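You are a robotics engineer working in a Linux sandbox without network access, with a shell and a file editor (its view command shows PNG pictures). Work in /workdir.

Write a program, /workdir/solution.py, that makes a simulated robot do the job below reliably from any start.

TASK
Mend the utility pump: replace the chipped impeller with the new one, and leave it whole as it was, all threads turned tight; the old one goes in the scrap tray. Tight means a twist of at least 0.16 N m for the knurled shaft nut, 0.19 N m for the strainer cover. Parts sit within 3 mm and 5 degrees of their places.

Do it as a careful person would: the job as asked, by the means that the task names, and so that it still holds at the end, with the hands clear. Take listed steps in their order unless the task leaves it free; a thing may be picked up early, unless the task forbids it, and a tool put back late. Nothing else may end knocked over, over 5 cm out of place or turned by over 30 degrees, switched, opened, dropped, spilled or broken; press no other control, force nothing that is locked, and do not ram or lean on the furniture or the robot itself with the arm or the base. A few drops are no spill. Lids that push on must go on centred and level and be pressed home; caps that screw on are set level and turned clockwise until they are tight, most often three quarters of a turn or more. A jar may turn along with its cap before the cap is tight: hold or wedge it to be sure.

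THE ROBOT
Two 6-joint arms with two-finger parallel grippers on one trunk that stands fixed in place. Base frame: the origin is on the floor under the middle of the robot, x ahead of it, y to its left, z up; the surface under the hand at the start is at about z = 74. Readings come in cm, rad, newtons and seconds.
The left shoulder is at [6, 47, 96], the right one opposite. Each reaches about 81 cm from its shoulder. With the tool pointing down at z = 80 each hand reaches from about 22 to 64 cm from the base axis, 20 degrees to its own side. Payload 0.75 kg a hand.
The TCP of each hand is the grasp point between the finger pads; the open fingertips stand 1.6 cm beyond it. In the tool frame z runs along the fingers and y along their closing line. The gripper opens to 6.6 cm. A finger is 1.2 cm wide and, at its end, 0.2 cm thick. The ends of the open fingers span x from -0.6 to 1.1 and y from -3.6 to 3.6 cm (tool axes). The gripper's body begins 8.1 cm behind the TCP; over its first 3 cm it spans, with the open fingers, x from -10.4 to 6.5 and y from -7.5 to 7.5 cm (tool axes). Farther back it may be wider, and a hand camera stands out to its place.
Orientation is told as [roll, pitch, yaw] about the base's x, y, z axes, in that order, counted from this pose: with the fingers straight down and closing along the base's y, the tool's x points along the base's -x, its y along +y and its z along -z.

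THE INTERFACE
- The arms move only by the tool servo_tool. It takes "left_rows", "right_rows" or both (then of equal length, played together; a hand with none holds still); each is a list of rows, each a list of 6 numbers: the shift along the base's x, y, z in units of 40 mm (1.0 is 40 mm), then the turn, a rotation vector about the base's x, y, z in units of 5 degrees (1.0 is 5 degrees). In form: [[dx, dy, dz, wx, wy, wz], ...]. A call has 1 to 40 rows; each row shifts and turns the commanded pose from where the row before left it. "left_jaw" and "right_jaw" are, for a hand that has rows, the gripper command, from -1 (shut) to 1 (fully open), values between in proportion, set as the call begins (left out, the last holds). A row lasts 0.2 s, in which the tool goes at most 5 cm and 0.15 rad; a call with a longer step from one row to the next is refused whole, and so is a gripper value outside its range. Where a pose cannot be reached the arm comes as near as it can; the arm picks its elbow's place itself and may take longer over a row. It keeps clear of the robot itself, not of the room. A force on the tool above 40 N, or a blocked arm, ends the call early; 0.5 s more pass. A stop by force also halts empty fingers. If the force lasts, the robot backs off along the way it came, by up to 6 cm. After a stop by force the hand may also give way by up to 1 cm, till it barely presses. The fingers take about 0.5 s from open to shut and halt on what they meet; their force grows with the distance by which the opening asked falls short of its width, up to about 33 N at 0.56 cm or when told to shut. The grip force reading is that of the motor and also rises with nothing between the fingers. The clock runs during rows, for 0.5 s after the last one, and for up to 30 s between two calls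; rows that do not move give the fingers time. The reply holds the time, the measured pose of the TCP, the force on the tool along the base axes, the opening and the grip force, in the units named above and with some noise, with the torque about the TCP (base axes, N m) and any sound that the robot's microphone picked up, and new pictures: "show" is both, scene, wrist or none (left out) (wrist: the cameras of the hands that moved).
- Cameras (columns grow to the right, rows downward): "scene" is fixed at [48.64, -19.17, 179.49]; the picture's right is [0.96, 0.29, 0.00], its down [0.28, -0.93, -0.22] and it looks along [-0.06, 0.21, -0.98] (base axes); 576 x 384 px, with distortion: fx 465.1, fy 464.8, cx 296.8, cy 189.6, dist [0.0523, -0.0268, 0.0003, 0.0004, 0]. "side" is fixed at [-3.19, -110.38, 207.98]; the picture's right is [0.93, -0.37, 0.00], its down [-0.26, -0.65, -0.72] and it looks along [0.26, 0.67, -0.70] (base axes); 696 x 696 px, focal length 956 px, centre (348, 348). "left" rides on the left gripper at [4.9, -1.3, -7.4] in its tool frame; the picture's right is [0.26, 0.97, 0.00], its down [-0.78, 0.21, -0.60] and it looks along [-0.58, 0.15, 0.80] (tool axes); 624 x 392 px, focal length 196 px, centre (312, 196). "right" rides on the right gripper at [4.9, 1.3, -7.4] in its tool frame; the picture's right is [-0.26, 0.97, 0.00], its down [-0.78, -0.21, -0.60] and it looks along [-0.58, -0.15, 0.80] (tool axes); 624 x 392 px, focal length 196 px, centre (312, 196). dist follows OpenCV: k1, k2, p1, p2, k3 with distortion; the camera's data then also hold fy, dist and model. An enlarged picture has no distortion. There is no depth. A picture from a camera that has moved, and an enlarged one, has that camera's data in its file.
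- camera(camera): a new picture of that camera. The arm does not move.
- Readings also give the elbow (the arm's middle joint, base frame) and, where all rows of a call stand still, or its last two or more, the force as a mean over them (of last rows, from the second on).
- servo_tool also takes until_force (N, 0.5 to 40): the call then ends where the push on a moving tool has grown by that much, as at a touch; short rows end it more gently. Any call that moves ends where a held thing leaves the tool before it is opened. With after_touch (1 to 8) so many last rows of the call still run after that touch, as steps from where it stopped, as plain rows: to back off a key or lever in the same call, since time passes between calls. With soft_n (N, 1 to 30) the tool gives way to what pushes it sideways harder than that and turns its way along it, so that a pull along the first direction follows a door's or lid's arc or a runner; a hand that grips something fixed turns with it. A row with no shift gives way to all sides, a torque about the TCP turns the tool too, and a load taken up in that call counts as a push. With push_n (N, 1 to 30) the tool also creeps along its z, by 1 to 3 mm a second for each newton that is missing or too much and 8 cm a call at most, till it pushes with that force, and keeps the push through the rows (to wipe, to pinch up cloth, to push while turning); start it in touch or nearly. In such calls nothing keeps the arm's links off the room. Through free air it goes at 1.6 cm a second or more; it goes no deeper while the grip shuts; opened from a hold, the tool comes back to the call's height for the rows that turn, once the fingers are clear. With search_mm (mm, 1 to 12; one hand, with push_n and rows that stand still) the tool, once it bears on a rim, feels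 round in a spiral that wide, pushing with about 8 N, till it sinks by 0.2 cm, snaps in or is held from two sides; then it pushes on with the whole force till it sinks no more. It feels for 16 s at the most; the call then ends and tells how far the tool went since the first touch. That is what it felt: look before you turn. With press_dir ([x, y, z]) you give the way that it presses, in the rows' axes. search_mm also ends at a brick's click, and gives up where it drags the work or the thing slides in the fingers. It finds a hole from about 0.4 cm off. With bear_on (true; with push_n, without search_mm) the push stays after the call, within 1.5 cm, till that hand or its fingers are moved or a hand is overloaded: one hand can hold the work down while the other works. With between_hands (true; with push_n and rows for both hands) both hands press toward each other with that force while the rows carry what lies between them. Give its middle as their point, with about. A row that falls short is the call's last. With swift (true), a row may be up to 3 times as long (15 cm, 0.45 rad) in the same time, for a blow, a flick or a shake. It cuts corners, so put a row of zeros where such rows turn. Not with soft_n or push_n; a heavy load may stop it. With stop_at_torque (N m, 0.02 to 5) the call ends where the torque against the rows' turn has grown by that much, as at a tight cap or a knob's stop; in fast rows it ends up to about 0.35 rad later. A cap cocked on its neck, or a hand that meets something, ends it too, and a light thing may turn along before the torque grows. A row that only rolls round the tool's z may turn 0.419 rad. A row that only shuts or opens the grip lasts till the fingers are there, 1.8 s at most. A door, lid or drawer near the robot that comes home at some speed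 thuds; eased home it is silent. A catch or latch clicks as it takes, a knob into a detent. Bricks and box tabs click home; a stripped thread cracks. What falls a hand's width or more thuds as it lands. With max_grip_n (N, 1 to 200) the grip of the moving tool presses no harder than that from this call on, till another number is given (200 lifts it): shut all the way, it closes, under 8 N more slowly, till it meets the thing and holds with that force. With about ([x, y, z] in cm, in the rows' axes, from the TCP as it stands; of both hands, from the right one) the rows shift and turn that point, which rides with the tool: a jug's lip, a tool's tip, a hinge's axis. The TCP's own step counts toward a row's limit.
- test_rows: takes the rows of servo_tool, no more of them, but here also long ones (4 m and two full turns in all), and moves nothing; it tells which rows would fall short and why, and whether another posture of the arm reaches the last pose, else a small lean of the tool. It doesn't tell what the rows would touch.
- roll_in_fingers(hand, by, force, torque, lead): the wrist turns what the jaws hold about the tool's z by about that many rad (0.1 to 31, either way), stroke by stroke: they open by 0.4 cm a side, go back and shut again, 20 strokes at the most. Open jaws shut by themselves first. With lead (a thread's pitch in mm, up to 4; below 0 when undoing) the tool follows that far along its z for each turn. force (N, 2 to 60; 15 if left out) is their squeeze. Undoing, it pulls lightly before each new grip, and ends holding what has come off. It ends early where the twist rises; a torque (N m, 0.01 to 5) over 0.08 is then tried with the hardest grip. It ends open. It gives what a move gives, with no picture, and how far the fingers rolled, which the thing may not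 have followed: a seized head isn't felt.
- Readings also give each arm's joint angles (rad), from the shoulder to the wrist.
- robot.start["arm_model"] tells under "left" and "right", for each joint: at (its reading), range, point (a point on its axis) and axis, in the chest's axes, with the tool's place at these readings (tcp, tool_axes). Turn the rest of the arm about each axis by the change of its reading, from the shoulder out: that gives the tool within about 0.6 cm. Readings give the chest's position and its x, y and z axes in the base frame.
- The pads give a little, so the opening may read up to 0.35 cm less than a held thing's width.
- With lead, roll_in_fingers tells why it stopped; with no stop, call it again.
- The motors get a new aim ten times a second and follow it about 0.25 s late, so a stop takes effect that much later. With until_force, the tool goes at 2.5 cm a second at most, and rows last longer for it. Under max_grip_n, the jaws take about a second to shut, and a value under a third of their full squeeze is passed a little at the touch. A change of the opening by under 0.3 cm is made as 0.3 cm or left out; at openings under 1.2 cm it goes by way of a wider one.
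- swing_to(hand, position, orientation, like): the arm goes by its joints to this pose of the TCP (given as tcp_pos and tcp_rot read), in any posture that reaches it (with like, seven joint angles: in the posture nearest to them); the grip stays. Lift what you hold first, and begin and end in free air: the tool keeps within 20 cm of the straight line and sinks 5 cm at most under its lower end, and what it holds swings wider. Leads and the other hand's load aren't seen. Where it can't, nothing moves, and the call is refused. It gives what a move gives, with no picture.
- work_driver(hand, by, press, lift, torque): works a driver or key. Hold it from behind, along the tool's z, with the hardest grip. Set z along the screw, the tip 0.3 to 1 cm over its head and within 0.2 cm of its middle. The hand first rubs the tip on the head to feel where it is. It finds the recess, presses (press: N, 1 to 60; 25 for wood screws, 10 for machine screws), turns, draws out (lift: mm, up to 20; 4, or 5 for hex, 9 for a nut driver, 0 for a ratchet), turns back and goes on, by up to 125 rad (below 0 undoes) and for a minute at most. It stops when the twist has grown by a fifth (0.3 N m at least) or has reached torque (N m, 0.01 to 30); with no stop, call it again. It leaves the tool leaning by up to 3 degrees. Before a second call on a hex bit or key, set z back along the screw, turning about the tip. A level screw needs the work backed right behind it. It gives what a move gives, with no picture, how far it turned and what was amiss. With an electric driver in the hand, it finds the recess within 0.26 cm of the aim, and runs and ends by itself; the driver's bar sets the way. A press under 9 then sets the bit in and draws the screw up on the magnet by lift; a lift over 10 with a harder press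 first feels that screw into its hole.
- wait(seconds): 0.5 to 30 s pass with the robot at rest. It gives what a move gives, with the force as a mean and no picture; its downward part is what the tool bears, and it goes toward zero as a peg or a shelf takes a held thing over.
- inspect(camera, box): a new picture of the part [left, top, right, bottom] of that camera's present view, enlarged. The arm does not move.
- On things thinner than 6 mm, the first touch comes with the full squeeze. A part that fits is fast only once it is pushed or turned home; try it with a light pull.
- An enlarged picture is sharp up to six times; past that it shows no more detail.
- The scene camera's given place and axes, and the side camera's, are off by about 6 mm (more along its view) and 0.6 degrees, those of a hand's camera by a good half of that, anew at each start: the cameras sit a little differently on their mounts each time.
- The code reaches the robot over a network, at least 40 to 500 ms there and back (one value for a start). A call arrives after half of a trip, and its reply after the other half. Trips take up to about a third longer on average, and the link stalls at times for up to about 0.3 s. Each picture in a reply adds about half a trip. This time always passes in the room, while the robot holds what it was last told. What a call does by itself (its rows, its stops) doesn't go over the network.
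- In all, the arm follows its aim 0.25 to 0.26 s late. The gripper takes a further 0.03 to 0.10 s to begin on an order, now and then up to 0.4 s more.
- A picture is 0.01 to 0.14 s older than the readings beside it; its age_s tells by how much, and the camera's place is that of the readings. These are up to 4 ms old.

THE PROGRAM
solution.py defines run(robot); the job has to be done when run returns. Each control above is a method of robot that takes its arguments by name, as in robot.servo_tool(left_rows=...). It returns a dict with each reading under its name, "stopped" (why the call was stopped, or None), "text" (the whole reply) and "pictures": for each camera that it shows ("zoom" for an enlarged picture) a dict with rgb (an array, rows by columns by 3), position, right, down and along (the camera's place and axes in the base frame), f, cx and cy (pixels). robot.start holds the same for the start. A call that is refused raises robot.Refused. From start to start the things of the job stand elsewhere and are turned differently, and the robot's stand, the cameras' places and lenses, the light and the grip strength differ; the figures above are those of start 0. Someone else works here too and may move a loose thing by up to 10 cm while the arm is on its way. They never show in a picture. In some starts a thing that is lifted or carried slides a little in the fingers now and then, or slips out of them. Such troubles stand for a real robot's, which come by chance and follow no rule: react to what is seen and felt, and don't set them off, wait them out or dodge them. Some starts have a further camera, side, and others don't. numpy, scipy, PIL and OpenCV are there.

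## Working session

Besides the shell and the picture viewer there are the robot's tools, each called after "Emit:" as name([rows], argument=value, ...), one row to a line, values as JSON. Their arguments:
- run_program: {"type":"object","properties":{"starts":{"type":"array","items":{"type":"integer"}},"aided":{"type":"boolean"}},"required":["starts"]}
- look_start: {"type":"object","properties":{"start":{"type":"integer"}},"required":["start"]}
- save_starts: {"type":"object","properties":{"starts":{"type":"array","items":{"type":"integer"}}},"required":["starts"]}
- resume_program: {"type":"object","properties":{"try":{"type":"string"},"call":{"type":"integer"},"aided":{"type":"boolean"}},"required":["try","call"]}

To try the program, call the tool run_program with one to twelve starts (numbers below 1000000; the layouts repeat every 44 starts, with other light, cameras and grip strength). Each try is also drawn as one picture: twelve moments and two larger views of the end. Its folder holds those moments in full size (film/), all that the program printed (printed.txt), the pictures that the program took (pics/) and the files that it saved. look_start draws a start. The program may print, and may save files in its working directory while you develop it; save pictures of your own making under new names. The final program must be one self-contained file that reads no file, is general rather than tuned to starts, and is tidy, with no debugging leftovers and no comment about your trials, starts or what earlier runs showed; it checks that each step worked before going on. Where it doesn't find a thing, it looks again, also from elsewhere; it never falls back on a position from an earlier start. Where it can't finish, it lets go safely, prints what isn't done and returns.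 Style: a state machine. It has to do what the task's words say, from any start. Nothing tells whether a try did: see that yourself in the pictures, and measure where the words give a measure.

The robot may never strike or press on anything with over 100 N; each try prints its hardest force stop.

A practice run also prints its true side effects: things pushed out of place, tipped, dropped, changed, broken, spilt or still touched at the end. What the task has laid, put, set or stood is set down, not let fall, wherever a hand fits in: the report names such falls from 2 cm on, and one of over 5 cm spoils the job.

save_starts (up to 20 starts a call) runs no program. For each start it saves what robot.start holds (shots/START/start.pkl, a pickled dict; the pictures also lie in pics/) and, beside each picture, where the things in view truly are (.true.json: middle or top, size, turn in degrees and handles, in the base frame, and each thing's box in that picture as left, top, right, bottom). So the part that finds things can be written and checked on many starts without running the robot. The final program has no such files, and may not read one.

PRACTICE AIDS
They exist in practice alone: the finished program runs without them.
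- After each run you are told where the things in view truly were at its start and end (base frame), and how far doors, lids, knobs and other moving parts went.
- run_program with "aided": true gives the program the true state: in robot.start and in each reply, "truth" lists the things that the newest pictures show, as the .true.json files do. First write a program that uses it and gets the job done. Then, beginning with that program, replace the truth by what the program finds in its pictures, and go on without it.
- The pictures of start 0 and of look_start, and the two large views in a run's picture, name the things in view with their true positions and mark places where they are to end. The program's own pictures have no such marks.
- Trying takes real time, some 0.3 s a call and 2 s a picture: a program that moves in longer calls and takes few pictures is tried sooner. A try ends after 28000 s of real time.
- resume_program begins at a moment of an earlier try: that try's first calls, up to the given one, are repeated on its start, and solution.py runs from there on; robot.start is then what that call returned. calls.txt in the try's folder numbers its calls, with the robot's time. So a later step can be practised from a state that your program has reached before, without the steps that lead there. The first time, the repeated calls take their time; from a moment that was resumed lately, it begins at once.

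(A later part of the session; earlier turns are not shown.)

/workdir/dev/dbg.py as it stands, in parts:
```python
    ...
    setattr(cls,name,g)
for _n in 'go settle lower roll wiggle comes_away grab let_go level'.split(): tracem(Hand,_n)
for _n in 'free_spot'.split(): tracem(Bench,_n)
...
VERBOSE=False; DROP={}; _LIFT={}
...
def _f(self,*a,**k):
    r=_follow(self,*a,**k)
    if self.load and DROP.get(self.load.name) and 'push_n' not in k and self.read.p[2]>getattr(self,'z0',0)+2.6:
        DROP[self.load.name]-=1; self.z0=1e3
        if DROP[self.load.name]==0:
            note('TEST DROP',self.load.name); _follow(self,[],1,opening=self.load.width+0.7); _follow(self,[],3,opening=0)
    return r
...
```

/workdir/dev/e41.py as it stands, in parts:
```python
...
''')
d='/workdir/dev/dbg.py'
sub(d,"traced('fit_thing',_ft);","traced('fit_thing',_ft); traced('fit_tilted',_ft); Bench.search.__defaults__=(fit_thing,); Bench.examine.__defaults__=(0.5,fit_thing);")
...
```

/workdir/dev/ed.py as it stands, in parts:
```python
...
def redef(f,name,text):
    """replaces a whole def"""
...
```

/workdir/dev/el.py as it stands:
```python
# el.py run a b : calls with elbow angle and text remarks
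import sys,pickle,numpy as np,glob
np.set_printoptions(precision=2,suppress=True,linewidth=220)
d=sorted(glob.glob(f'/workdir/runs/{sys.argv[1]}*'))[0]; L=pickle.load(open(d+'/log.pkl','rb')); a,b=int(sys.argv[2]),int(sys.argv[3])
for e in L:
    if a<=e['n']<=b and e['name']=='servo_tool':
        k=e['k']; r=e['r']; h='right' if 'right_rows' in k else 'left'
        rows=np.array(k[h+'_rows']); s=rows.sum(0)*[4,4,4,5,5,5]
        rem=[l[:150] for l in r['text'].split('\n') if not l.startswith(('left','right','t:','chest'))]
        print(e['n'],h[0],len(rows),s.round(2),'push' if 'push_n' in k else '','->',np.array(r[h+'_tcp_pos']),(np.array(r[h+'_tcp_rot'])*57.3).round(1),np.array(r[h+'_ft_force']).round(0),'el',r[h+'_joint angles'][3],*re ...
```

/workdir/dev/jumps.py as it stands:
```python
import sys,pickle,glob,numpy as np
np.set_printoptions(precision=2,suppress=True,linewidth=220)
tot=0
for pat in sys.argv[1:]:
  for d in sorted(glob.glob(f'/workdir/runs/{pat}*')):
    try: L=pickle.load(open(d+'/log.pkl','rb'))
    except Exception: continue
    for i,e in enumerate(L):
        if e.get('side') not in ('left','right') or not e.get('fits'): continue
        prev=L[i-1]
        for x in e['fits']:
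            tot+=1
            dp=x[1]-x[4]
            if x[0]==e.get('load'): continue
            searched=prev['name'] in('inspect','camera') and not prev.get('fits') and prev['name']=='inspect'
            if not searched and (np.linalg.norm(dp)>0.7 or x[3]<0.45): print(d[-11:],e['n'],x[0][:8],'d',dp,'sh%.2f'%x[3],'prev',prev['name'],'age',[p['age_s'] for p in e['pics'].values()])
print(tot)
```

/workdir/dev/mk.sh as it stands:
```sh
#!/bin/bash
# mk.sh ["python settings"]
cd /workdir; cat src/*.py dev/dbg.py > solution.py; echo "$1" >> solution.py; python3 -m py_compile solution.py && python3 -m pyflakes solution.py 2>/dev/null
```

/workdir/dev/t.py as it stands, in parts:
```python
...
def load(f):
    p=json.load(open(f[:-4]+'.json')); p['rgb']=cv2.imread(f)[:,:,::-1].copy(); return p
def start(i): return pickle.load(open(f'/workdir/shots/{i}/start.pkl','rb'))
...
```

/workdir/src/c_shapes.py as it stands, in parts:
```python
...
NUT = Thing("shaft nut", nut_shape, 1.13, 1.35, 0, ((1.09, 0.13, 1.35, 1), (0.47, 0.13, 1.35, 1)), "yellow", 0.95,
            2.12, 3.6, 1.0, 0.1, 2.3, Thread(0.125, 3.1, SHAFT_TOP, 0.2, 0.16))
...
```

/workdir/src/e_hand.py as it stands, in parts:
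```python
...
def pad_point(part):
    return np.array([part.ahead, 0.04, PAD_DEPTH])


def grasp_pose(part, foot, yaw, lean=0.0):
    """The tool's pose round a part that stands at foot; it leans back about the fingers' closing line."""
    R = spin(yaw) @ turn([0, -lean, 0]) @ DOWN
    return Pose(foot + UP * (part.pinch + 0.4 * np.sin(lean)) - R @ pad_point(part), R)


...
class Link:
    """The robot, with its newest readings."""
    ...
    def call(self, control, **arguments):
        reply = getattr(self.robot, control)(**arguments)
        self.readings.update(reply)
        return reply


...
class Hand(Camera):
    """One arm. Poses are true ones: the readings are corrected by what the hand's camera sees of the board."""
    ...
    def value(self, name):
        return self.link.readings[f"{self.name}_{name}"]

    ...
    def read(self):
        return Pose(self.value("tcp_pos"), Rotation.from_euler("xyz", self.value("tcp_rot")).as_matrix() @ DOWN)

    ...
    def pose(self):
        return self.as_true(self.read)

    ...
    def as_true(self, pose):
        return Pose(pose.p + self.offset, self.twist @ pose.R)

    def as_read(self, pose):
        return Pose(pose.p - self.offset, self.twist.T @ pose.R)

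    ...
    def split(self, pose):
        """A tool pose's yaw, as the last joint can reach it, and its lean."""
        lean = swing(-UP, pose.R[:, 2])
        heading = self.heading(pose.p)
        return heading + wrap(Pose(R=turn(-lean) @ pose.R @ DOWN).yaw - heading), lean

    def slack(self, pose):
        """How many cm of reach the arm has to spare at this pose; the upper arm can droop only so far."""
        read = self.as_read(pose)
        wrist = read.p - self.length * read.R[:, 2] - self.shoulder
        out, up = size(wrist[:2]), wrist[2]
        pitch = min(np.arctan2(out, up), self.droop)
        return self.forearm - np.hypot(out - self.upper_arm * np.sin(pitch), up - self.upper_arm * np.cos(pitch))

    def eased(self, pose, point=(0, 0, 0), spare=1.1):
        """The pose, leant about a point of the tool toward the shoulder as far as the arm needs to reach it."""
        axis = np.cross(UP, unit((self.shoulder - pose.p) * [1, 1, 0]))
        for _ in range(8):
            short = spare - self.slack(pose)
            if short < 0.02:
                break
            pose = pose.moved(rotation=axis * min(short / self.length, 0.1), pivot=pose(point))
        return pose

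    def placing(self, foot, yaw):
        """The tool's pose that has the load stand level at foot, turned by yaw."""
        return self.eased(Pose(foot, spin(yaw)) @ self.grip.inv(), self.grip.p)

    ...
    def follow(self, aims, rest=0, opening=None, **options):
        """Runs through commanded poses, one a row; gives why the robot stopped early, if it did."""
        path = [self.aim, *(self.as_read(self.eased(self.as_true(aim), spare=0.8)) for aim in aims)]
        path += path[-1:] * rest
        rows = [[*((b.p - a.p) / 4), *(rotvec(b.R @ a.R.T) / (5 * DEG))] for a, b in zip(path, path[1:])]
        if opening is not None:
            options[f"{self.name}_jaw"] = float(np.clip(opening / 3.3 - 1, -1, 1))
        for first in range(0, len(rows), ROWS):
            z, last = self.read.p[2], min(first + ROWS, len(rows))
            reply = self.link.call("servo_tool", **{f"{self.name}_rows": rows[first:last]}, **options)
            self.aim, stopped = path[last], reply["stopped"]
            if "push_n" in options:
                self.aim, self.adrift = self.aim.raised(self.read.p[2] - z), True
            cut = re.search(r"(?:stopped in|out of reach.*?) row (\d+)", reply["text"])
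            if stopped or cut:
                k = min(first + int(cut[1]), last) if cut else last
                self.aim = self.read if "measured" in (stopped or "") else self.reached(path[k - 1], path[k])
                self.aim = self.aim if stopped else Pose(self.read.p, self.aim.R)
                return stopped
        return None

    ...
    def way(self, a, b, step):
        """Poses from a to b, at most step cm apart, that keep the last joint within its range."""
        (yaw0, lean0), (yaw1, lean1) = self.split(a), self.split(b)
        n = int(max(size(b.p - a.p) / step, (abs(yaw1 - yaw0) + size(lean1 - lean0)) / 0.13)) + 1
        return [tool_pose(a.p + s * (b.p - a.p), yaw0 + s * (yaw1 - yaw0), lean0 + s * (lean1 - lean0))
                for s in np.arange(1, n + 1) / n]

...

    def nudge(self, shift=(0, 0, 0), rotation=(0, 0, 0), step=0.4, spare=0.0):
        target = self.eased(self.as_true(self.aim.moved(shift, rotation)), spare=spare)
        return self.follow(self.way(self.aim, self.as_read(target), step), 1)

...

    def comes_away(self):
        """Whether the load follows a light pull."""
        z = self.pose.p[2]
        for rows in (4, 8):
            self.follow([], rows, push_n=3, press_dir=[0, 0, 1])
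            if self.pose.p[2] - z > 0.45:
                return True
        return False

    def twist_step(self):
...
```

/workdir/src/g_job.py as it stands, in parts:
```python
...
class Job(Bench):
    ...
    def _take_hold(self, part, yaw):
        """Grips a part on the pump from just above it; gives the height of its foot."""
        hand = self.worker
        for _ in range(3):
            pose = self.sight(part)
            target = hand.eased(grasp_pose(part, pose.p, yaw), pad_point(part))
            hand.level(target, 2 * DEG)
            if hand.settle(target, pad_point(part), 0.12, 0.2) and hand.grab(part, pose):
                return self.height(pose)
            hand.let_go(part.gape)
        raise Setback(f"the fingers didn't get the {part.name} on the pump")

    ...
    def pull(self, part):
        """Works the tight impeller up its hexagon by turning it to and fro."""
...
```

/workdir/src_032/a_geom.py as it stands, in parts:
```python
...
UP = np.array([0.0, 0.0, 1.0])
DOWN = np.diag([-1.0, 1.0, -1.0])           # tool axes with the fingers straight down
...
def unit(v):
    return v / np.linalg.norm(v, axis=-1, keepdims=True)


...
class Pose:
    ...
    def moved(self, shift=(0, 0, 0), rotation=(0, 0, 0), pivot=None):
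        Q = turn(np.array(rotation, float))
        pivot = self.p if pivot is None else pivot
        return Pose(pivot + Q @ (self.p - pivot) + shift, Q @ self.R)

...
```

Emit:
resume_program(try="032_start56", call=62, aided=true)

```text
start 56: the program ran to its end; ended at 82 s after 8 calls; force stops 1, the hardest at 40 N; side effects: pump cover is still touched; picture: runs/036_start56/film.png
truly, at the start (base frame, cm): new impeller middle [31.0, -12.5, 76.9], turned -90.0 degrees; strainer cover middle [38.5, 0.0, 90.3], turned -90.0 degrees; scrap tray inside top [63.1, -35.4, 74.4], turned -113.0 degrees; utility pump middle [40.0, 0.0, 83.0], turned -90.0 degrees; pump repair board middle [36.5, 0.0, 75.5], turned -90.0 degrees; scrap tray middle [63.1, -35.4, 75.3], turned -113.0 degrees; leaflet middle [66.5, 5.5, 87.3], turned -78.0 degrees
truly, at the end (base frame, cm): new impeller middle [31.0, -12.5, 76.9], turned -90.0 degrees; knurled shaft nut middle [38.4, 0.0, 90.1], turned -90.0 degrees; strainer cover middle [36.7, -2.9, 96.6], turned 180.0 degrees; chipped impeller middle [38.4, 0.0, 88.9], turned -90.0 degrees; scrap tray inside top [63.1, -35.4, 74.4], turned -113.0 degrees; utility pump middle [39.9, 0.0, 83.0], turned -90.0 degrees; pump repair board middle [36.5, 0.0, 75.5], turned -90.0 degrees; leaflet middle [66.5, 5.5, 87.3], turned -78.0 degrees
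 [0.946, 1.031, 0.0, 0.079, 0.03, 2.129, -2.775] 0.0930656169965225 [37.03 -3.14 99.73] [19.5, 28.7, 8.9] 76.3
 [0.946, 1.031, 0.0, 0.079, 0.03, 2.129, -2.775] 0.08525984394302455 [37.03 -3.14 99.75] [20.3, 27.5, 9.1] 77.1
 [0.946, 1.031, 0.0, 0.079, 0.03, 2.129, -2.775] 0.07744846722999199 [37.03 -3.14 99.77] [20.6, 28.1, 9.5] 77.9
 [0.946, 1.031, 0.0, 0.079, 0.03, 2.129, -2.775] 0.08100013149768515 [37.03 -3.15 99.78] [20.5, 27.1, 10.0] 78.7
 [0.946, 1.03, 0.0, 0.079, 0.03, 2.129, -2.775] 0.07465805727123254 [37.02 -3.15 99.81] [20.9, 28.9, 9.0] 79.5
 [0.946, 1.03, 0.0, 0.079, 0.03, 2.129, -2.775] 0.06682822056266247 [37.02 -3.15 99.83] [20.4, 27.5, 8.9] 80.2
 [0.946, 1.03, 0.0, 0.079, 0.03, 2.129, -2.775] 0.07927908310646359 [37.02 -3.15 99.84] [21.3, 29.3, 10.1] 81.1
 [0.946, 1.03, 0.0, 0.079, 0.03, 2.129, -2.775] 0.07889378107092426 [37.02 -3.16 99.86] [19.8, 28.7, 9.9] 81.9
```

```bash
cd /workdir; cat > dev/x1.py <<'E'
RESUME=('032_start56',62)
def step(job,state):
    h=job.worker; t=h.read.moved(unit((h.shoulder-h.pose.p)*[1,1,0])*10+UP*3)
    for k in range(3):
        rot=Rotation.from_matrix(t.R@DOWN).as_euler('xyz')
        r=job.link.call('swing_to',hand=h.name,position=[float(x) for x in t.p],orientation=[float(x) for x in rot],like=[0.946,0.5,0,1.1,0,1.5,-2.77])
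        print((r['stopped'] or '')[:30],h.value('joint angles'),h.slack(h.pose),h.read.p,h.value('ft_force'),r['t'],[l for l in r['text'].split('\n') if not re.match(r'(left|right)_|t:|chest|\w+ joints allow',l)])
        if h.slack(h.pose)>1: break
    return 'done'
E
sh dev/mk.sh "$(cat dev/x1.py)"
```

```text
(no output)
```

Emit:
resume_program(try="032_start56", call=62, aided=true)

```text
start 56: the program ran to its end; ended at 78 s after 3 calls; force stops 1, the hardest at 40 N; side effects: pump cover is still touched; picture: runs/037_start56/film.png
truly, at the start (base frame, cm): new impeller middle [31.0, -12.5, 76.9], turned -90.0 degrees; strainer cover middle [38.5, 0.0, 90.3], turned -90.0 degrees; scrap tray inside top [63.1, -35.4, 74.4], turned -113.0 degrees; utility pump middle [40.0, 0.0, 83.0], turned -90.0 degrees; pump repair board middle [36.5, 0.0, 75.5], turned -90.0 degrees; scrap tray middle [63.1, -35.4, 75.3], turned -113.0 degrees; leaflet middle [66.5, 5.5, 87.3], turned -78.0 degrees
truly, at the end (base frame, cm): new impeller middle [31.0, -12.5, 76.9], turned -90.0 degrees; knurled shaft nut middle [38.4, 0.0, 90.1], turned -90.0 degrees; strainer cover middle [36.7, -2.9, 96.3], turned 180.0 degrees; chipped impeller middle [38.4, 0.0, 88.9], turned -90.0 degrees; scrap tray inside top [63.1, -35.4, 74.4], turned -113.0 degrees; utility pump middle [39.9, 0.0, 83.0], turned -90.0 degrees; pump repair board middle [36.5, 0.0, 75.5], turned -90.0 degrees; leaflet middle [66.5, 5.5, 87.3], turned -78.0 degrees
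 [0.946, 1.035, 0.0, 0.079, 0.028, 2.128, -2.775] 0.05639937244195181 [37.07 -3.11 99.51] [19.0, 27.9, 7.3] 76.3 ['stops so far: 1, the hardest at 40 N']
 [0.946, 1.035, 0.0, 0.079, 0.028, 2.128, -2.775] 0.08505450932086944 [37.07 -3.12 99.54] [19.8, 28.1, 7.0] 77.1 ['stops so far: 1, the hardest at 40 N']
 [0.946, 1.035, 0.0, 0.079, 0.028, 2.128, -2.775] 0.07731405935848557 [37.07 -3.12 99.56] [19.9, 27.9, 8.6] 77.9 ['stops so far: 1, the hardest at 40 N']
```

```bash
cd /workdir; cat > dev/a28.py <<'E'
exec(open('/workdir/dev/t.py').read())
class R: pass
for run,rng in (('032_start56',(26,63)),):
    r=R(); r.start=pickle.load(open(f'/workdir/runs/{run}/start.pkl','rb')); link=Link(r); h=Hand(link,'right')
    print(h.upper_arm,h.forearm,h.length,h.droop,h.shoulder); m=r.start['arm_model']['right']; print(np.array(m['point']),np.array(m['axis']),m['at'],m['tcp'])
    for e in pickle.load(open(f'/workdir/runs/{run}/log.pkl','rb')):
        if e['n'] in (26,28,29,34,49,50,51,52,55,56,57,58,59,60,61,62):
            link.readings.update(e['r']); j=e['r']['right_joint angles']
            print(e['n'],j,'model %.2f'%h.slack(h.pose),'from el %.2f'%((h.upper_arm+h.forearm)*(1-np.cos(j[3]/2))),h.read.p)
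E
python3 dev/a28.py
```

```text
30.584481575519312 30.0016256863188 19.97405567294534 1.3874769517247563 [  5.961 -46.992  96.   ]
[[  6.   -47.    -4.8 ]
 [  6.   -47.     0.  ]
 [  6.   -47.     0.  ]
 [ 14.21 -43.08  29.2 ]
 [ 32.25 -34.46  28.47]
 [ 41.26 -30.15  28.1 ]
 [ 41.07 -30.24  17.63]] [[ 0.     0.     1.   ]
 [-0.431  0.902  0.   ]
 [ 0.     0.     0.   ]
 [-0.431  0.902  0.   ]
 [ 0.902  0.431 -0.037]
 [-0.431  0.902 -0.   ]
 [-0.019 -0.009 -1.   ]] [0.44576, 0.10629, 0.00017, 1.50116, 0.0, 1.55491, 0.44244] [40.9, -30.33, 8.13]
26 [0.958, 0.937, 0.0, 0.394, -0.016, 1.808, 2.714] model 0.26 from el 1.17 [38.94 -0.63 96.14]
28 [0.958, 0.906, 0.0, 0.503, 0.003, 1.731, 2.714] model 0.67 from el 1.91 [38.66 -0.37 94.73]
29 [0.956, 0.845, 0.0, 0.618, 0.009, 1.649, 2.714] model 1.32 from el 2.87 [38.58 -0.45 94.75]
34 [0.955, 0.864, 0.0, 0.635, 0.01, 1.628, 2.71] model 1.43 from el 3.03 [38.69 -0.45 93.11]
49 [0.955, 0.867, 0.0, 0.609, 0.012, 1.644, 2.71] model 1.25 from el 2.79 [38.75 -0.33 93.7 ]
50 [0.946, 0.885, 0.0, 0.571, 0.033, 1.674, -2.761] model 1.01 from el 2.45 [38.83 -0.36 93.88]
51 [0.946, 0.915, 0.0, 0.44, 0.026, 1.778, -2.763] model 0.41 from el 1.46 [38.84 -0.56 96.11]
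52 [0.953, 0.909, 0.0, 0.449, 0.01, 1.766, 2.697] model 0.47 from el 1.52 [38.84 -0.42 96.08]
55 [0.955, 0.888, 0.0, 0.562, 0.012, 1.682, 2.704] model 0.98 from el 2.38 [38.73 -0.35 93.95]
56 [0.944, 0.887, 0.0, 0.525, 0.03, 1.721, -2.775] model 0.80 from el 2.08 [38.79 -0.62 95.2 ]
57 [0.946, 0.988, 0.0, 0.241, 0.03, 1.904, -2.775] model -0.02 from el 0.44 [38.78 -0.65 97.66]
58 [0.946, 0.988, 0.0, 0.239, 0.03, 1.904, -2.775] model -0.04 from el 0.43 [38.78 -0.63 97.69]
59 [0.946, 0.988, 0.0, 0.225, 0.03, 1.913, -2.775] model -0.04 from el 0.38 [38.74 -0.68 98.11]
60 [0.946, 0.976, 0.0, 0.215, 0.028, 1.923, -2.775] model -0.01 from el 0.35 [38.66 -0.84 99.03]
61 [0.946, 1.03, 0.0, 0.066, 0.028, 1.976, -2.773] model 0.11 from el 0.03 [ 38.86  -0.6  100.15]
62 [0.946, 1.033, 0.0, 0.087, 0.028, 1.986, -2.773] model 0.06 from el 0.06 [38.66 -0.84 99.3 ]
```

```bash
cd /workdir
cat > dev/e42.py <<'E'
import sys; sys.path.insert(0,'dev'); from ed import *
redef('h','comes_away','''    def comes_away(self):
        """Whether the load follows a light pull."""
        z = self.pose.p[2]
        for rest in (3, 7):
            self.follow([self.eased_aim(self.aim, 1.4)], rest, push_n=3, press_dir=[0, 0, 1])
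            if self.pose.p[2] - z > 0.45:
                return True
        return False
''')
sub('h','''    def placing(self, foot, yaw):''','''    def eased_aim(self, aim, spare):
        return self.as_read(self.eased(self.as_true(aim), spare=spare))

    def placing(self, foot, yaw):''')
sub('h','''(self.as_read(self.eased(self.as_true(aim), spare=0.8)) for aim in aims)]''','''(self.eased_aim(aim, 0.8) for aim in aims)]''')
redef('h','nudge','''    def nudge(self, shift=(0, 0, 0), rotation=(0, 0, 0), step=0.4, spare=0.0):
        return self.follow(self.way(self.aim, self.eased_aim(self.aim.moved(shift, rotation), spare), step), 1)
''')
sub('h','''as far as the arm needs to reach it."""''','''as far as the arm needs to reach it.

        An arm that has once been stretched fully can't be relied on to bend again, hence the reach to spare.
        """''')
sub('j','''            target = hand.eased(grasp_pose(part, pose.p, yaw), pad_point(part))
''','''            target = hand.eased(grasp_pose(part, pose.p, yaw), pad_point(part), 1.1 if part.thread else 2.4)
''')
sub('/workdir/dev/dbg.py',"getattr(self,'z0',0)+2.6","getattr(self,'z0',0)+(1.9 if self.load is NUT else 2.6)")
E
python3 dev/e42.py; sh dev/mk.sh "DROP={'strainer cover':1,'shaft nut':1}; STOP_AT='pull old'"
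```

```text
(no output)
```

Emit:
run_program(starts=[56,12,6,45,47,51,55,57], aided=true)

```text
start 56: the program ran to its end; ended at 295 s after 194 calls; force stops 0; side effects: none; picture: runs/038_start56/film.png
truly, at the start (base frame, cm): new impeller middle [31.0, -12.5, 76.9], turned -90.0 degrees; strainer cover middle [38.5, 0.0, 90.3], turned -90.0 degrees; scrap tray inside top [63.1, -35.4, 74.4], turned -113.0 degrees; utility pump middle [40.0, 0.0, 83.0], turned -90.0 degrees; pump repair board middle [36.5, 0.0, 75.5], turned -90.0 degrees; scrap tray middle [63.1, -35.4, 75.3], turned -113.0 degrees; leaflet middle [66.5, 5.5, 87.3], turned -78.0 degrees
truly, at the end (base frame, cm): new impeller middle [31.0, -12.5, 76.9], turned -90.0 degrees; knurled shaft nut middle [39.3, -19.7, 76.0], turned 144.0 degrees; strainer cover middle [30.5, -20.8, 78.5], turned 165.0 degrees; chipped impeller middle [38.4, 0.0, 88.9], turned -90.0 degrees; scrap tray inside top [63.1, -35.4, 74.4], turned -113.0 degrees; utility pump middle [39.9, 0.0, 83.0], turned -90.0 degrees; pump repair board middle [36.5, 0.1, 75.5], turned -90.0 degrees; scrap tray middle [63.1, -35.4, 75.3], turned -113.0 degrees; leaflet middle [66.5, 5.5, 87.3], turned -78.0 degrees
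unscrew cover: the strainer cover has left the fingers.
park nut: the shaft nut has left the fingers.
The new impeller is in, nut and cover are tight, and the old impeller lies in the scrap tray.

start 12: the program ran to its end; ended at 362 s after 214 calls; force stops 0; side effects: none; picture: runs/038_start12/film.png
truly, at the start (base frame, cm): new impeller middle [31.0, -12.5, 76.9], turned -90.0 degrees; strainer cover middle [38.5, 0.0, 90.3], turned -90.0 degrees; scrap tray inside top [63.1, -35.4, 74.4], turned -113.0 degrees; utility pump middle [40.0, 0.0, 83.0], turned -90.0 degrees; pump repair board middle [36.5, 0.0, 75.5], turned -90.0 degrees; leaflet middle [66.5, 5.5, 87.3], turned -78.0 degrees
truly, at the end (base frame, cm): new impeller middle [31.0, -12.5, 76.9], turned -90.0 degrees; knurled shaft nut middle [38.4, 0.0, 90.9], turned -58.0 degrees; strainer cover middle [30.7, -24.3, 78.5], turned 136.0 degrees; chipped impeller middle [38.4, 0.0, 88.9], turned -89.0 degrees; scrap tray inside top [63.1, -35.4, 74.4], turned -113.0 degrees
unscrew cover: the strainer cover has left the fingers.
unscrew nut: the shaft nut has left the fingers.
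park nut: there is no room to set the shaft nut down.
park nut: there is no room to set the shaft nut down.
park nut: there is no room to set the shaft nut down.
park nut: there is no room to set the shaft nut down.
park nut: there is no room to set the shaft nut down.
park nut: there is no room to set the shaft nut down.
While giving up: there is no room to set the shaft nut down.
While giving up: there is no room to set the shaft nut down.
Not done: park nut, pull old, pass old on, fetch old, scrap old, check tray, fetch new, slip new on, press new home, fetch nut, start nut, tighten nut, fetch cover, start cover, tighten cover.

start 6: the program ran to its end; ended at 750 s after 717 calls; force stops 0; side effects: pump nut on the floor; picture: runs/038_start6/film.png
truly, at the start (base frame, cm): new impeller middle [36.0, -2.5, 76.9], turned -90.0 degrees; strainer cover middle [43.5, 10.0, 90.3], turned -90.0 degrees; scrap tray inside top [53.9, -39.1, 74.4], turned -89.0 degrees; utility pump middle [45.0, 10.0, 83.0], turned -90.0 degrees; scrap tray middle [53.9, -39.1, 75.3], turned -89.0 degrees; pump repair board middle [41.5, 10.0, 75.5], turned -90.0 degrees
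truly, at the end (base frame, cm): new impeller middle [35.8, -2.3, 76.9], turned -90.0 degrees; strainer cover middle [40.1, 30.1, 78.5], turned -167.0 degrees; chipped impeller middle [43.4, 10.1, 88.9], turned -90.0 degrees; scrap tray inside top [53.9, -39.1, 74.4], turned -89.0 degrees; scrap tray middle [53.9, -39.1, 75.3], turned -89.0 degrees
unscrew cover: the strainer cover has left the fingers.
unscrew nut: the shaft nut has left the fingers.
park nut: the shaft nut is nowhere to be seen.
park nut: the shaft nut is nowhere to be seen.
park nut: the shaft nut is nowhere to be seen.
park nut: the fingers didn't get the shaft nut.
park nut: the fingers didn't get the shaft nut.
park nut: no hand can get at the shaft nut.
Not done: park nut, pull old, pass old on, fetch old, scrap old, check tray, fetch new, slip new on, press new home, fetch nut, start nut, tighten nut, fetch cover, start cover, tighten cover.

start 45: the program ran to its end; ended at 589 s after 521 calls; force stops 0; side effects: none; picture: runs/038_start45/film.png
truly, at the start (base frame, cm): new impeller middle [36.0, -2.5, 76.9], turned -90.0 degrees; strainer cover middle [43.5, 10.0, 90.3], turned -90.0 degrees; scrap tray inside top [67.3, -25.1, 74.4], turned -90.0 degrees; utility pump middle [45.0, 10.0, 83.0], turned -90.0 degrees; pump repair board middle [41.5, 10.0, 75.5], turned -90.0 degrees; leaflet middle [65.6, 4.4, 87.3], turned -93.0 degrees
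truly, at the end (base frame, cm): new impeller middle [36.0, -2.5, 76.9], turned -90.0 degrees; knurled shaft nut middle [41.1, 25.6, 76.5], turned 23.0 degrees; strainer cover middle [39.1, 30.7, 78.5], turned -166.0 degrees; chipped impeller middle [43.5, 10.1, 88.9], turned -90.0 degrees; scrap tray inside top [67.3, -25.1, 74.4], turned -90.0 degrees
unscrew cover: the strainer cover has left the fingers.
park nut: the shaft nut has left the fingers.
park nut: no hand can get at the shaft nut.
park nut: the shaft nut isn't where it was.
park nut: the shaft nut can't be seen from close by.
park nut: the shaft nut is nowhere to be seen.
park nut: the shaft nut is nowhere to be seen.
Not done: park nut, pull old, pass old on, fetch old, scrap old, check tray, fetch new, slip new on, press new home, fetch nut, start nut, tighten nut, fetch cover, start cover, tighten cover.

start 47: the program ran to its end; ended at 342 s after 192 calls; force stops 0; side effects: none; picture: runs/038_start47/film.png
truly, at the start (base frame, cm): new impeller middle [31.0, -2.5, 76.9], turned -90.0 degrees; strainer cover middle [38.5, 10.0, 90.3], turned -90.0 degrees; scrap tray inside top [53.2, -29.8, 74.4], turned -101.0 degrees; utility pump middle [40.0, 10.0, 83.0], turned -90.0 degrees; pump repair board middle [36.5, 10.0, 75.5], turned -90.0 degrees; leaflet middle [64.6, 11.7, 87.3], turned -102.0 degrees; scrap tray middle [53.2, -29.8, 75.3], turned -101.0 degrees
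truly, at the end (base frame, cm): new impeller middle [31.0, -2.5, 76.9], turned -90.0 degrees; knurled shaft nut middle [32.0, 15.4, 76.0], turned -61.0 degrees; strainer cover middle [34.6, 30.3, 78.5], turned -163.0 degrees; chipped impeller middle [38.4, 10.1, 88.9], turned -90.0 degrees; scrap tray inside top [53.2, -29.8, 74.4], turned -101.0 degrees; scrap tray middle [53.2, -29.8, 75.3], turned -101.0 degrees; utility pump middle [39.9, 10.1, 83.0], turned -90.0 degrees
unscrew cover: the strainer cover has left the fingers.
unscrew nut: the shaft nut has left the fingers.
park nut: no hand can get at the shaft nut.
park nut: no hand can get at the shaft nut.
park nut: no hand can get at the shaft nut.
park nut: no hand can get at the shaft nut.
park nut: no hand can get at the shaft nut.
park nut: no hand can get at the shaft nut.
Not done: park nut, pull old, pass old on, fetch old, scrap old, check tray, fetch new, slip new on, press new home, fetch nut, start nut, tighten nut, fetch cover, start cover, tighten cover.

start 51: the program ran to its end; ended at 748 s after 806 calls; force stops 0; side effects: pump nut on the floor; picture: runs/038_start51/film.png
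truly, at the start (base frame, cm): new impeller middle [36.0, 7.5, 76.9], turned -90.0 degrees; strainer cover middle [43.5, 20.0, 90.3], turned -90.0 degrees; scrap tray inside top [65.9, -15.4, 74.4], turned -68.0 degrees; utility pump middle [45.0, 20.0, 83.0], turned -90.0 degrees; pump repair board middle [41.5, 20.0, 75.5], turned -90.0 degrees
truly, at the end (base frame, cm): new impeller middle [36.0, 7.5, 76.9], turned -90.0 degrees; strainer cover middle [39.2, 40.1, 78.5], turned -157.0 degrees; chipped impeller middle [43.4, 20.1, 88.9], turned -90.0 degrees; scrap tray inside top [65.9, -15.4, 74.4], turned -68.0 degrees; utility pump middle [44.9, 20.1, 83.0], turned -90.0 degrees; pump repair board middle [41.5, 20.0, 75.5], turned -90.0 degrees
unscrew cover: the strainer cover has left the fingers.
unscrew nut: the shaft nut has left the fingers.
park nut: the shaft nut can't be seen from close by.
park nut: the shaft nut can't be seen from close by.
park nut: the shaft nut can't be seen from close by.
park nut: the shaft nut is nowhere to be seen.
park nut: the shaft nut is nowhere to be seen.
park nut: the shaft nut can't be seen from close by.
Not done: park nut, pull old, pass old on, fetch old, scrap old, check tray, fetch new, slip new on, press new home, fetch nut, start nut, tighten nut, fetch cover, start cover, tighten cover.

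start 55: the program ran to its end; ended at 533 s after 450 calls; force stops 0; side effects: none; picture: runs/038_start55/film.png
truly, at the start (base frame, cm): new impeller middle [41.0, 2.5, 76.9], turned -90.0 degrees; strainer cover middle [48.5, 15.0, 90.3], turned -90.0 degrees; scrap tray inside top [66.1, -24.7, 74.4], turned -95.0 degrees; utility pump middle [50.0, 15.0, 83.0], turned -90.0 degrees; pump repair board middle [46.5, 15.0, 75.5], turned -90.0 degrees
truly, at the end (base frame, cm): new impeller middle [41.0, 2.5, 76.9], turned -90.0 degrees; knurled shaft nut middle [30.5, 12.9, 75.1], turned 137.0 degrees; strainer cover middle [44.6, 35.2, 78.5], turned -162.0 degrees; chipped impeller middle [48.5, 15.0, 88.9], turned -90.0 degrees; scrap tray inside top [66.1, -24.7, 74.4], turned -95.0 degrees; utility pump middle [50.0, 15.0, 83.0], turned -90.0 degrees
unscrew cover: the strainer cover has left the fingers.
park nut: the shaft nut has left the fingers.
park nut: the shaft nut is nowhere to be seen.
park nut: the shaft nut is nowhere to be seen.
park nut: the shaft nut isn't where it was.
park nut: no hand can get at the shaft nut.
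park nut: no hand can get at the shaft nut.
Not done: park nut, pull old, pass old on, fetch old, scrap old, check tray, fetch new, slip new on, press new home, fetch nut, start nut, tighten nut, fetch cover, start cover, tighten cover.

start 57: the program ran to its end; ended at 340 s after 200 calls; force stops 0; side effects: none; picture: runs/038_start57/film.png
truly, at the start (base frame, cm): new impeller middle [31.0, -7.5, 76.9], turned -90.0 degrees; strainer cover middle [38.5, 5.0, 90.3], turned -90.0 degrees; scrap tray inside top [52.9, -44.0, 74.4], turned -118.0 degrees; utility pump middle [40.0, 5.0, 83.0], turned -90.0 degrees; pump repair board middle [36.5, 5.0, 75.5], turned -90.0 degrees; scrap tray middle [52.9, -44.0, 75.3], turned -118.0 degrees
truly, at the end (base frame, cm): new impeller middle [31.0, -7.5, 76.9], turned -90.0 degrees; knurled shaft nut middle [29.0, 16.6, 76.0], turned -7.0 degrees; strainer cover middle [35.0, 26.9, 78.5], turned -159.0 degrees; chipped impeller middle [38.4, 5.1, 88.9], turned -90.0 degrees; scrap tray inside top [52.9, -44.0, 74.4], turned -118.0 degrees; utility pump middle [39.9, 5.1, 83.0], turned -90.0 degrees; pump repair board middle [36.5, 5.0, 75.5], turned -90.0 degrees; leaflet middle [65.6, 10.4, 87.3], turned -90.0 degrees; scrap tray middle [52.9, -44.0, 75.3], turned -118.0 degrees
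unscrew cover: the strainer cover has left the fingers.
unscrew nut: the shaft nut has left the fingers.
The new impeller is in, nut and cover are tight, and the old impeller lies in the scrap tray.
```

```bash
cd /workdir && wc -l src/*.py && ls
```

```text
   76 src/a_geom.py
  217 src/b_view.py
  265 src/c_shapes.py
  367 src/e_hand.py
  309 src/f_bench.py
  397 src/g_job.py
 1631 total
__pycache__
dev
m.png
m1.png
m2.png
ov.png
ov.py
pics
runs
shots
solution.py
src
src_032
src_old
start0
```

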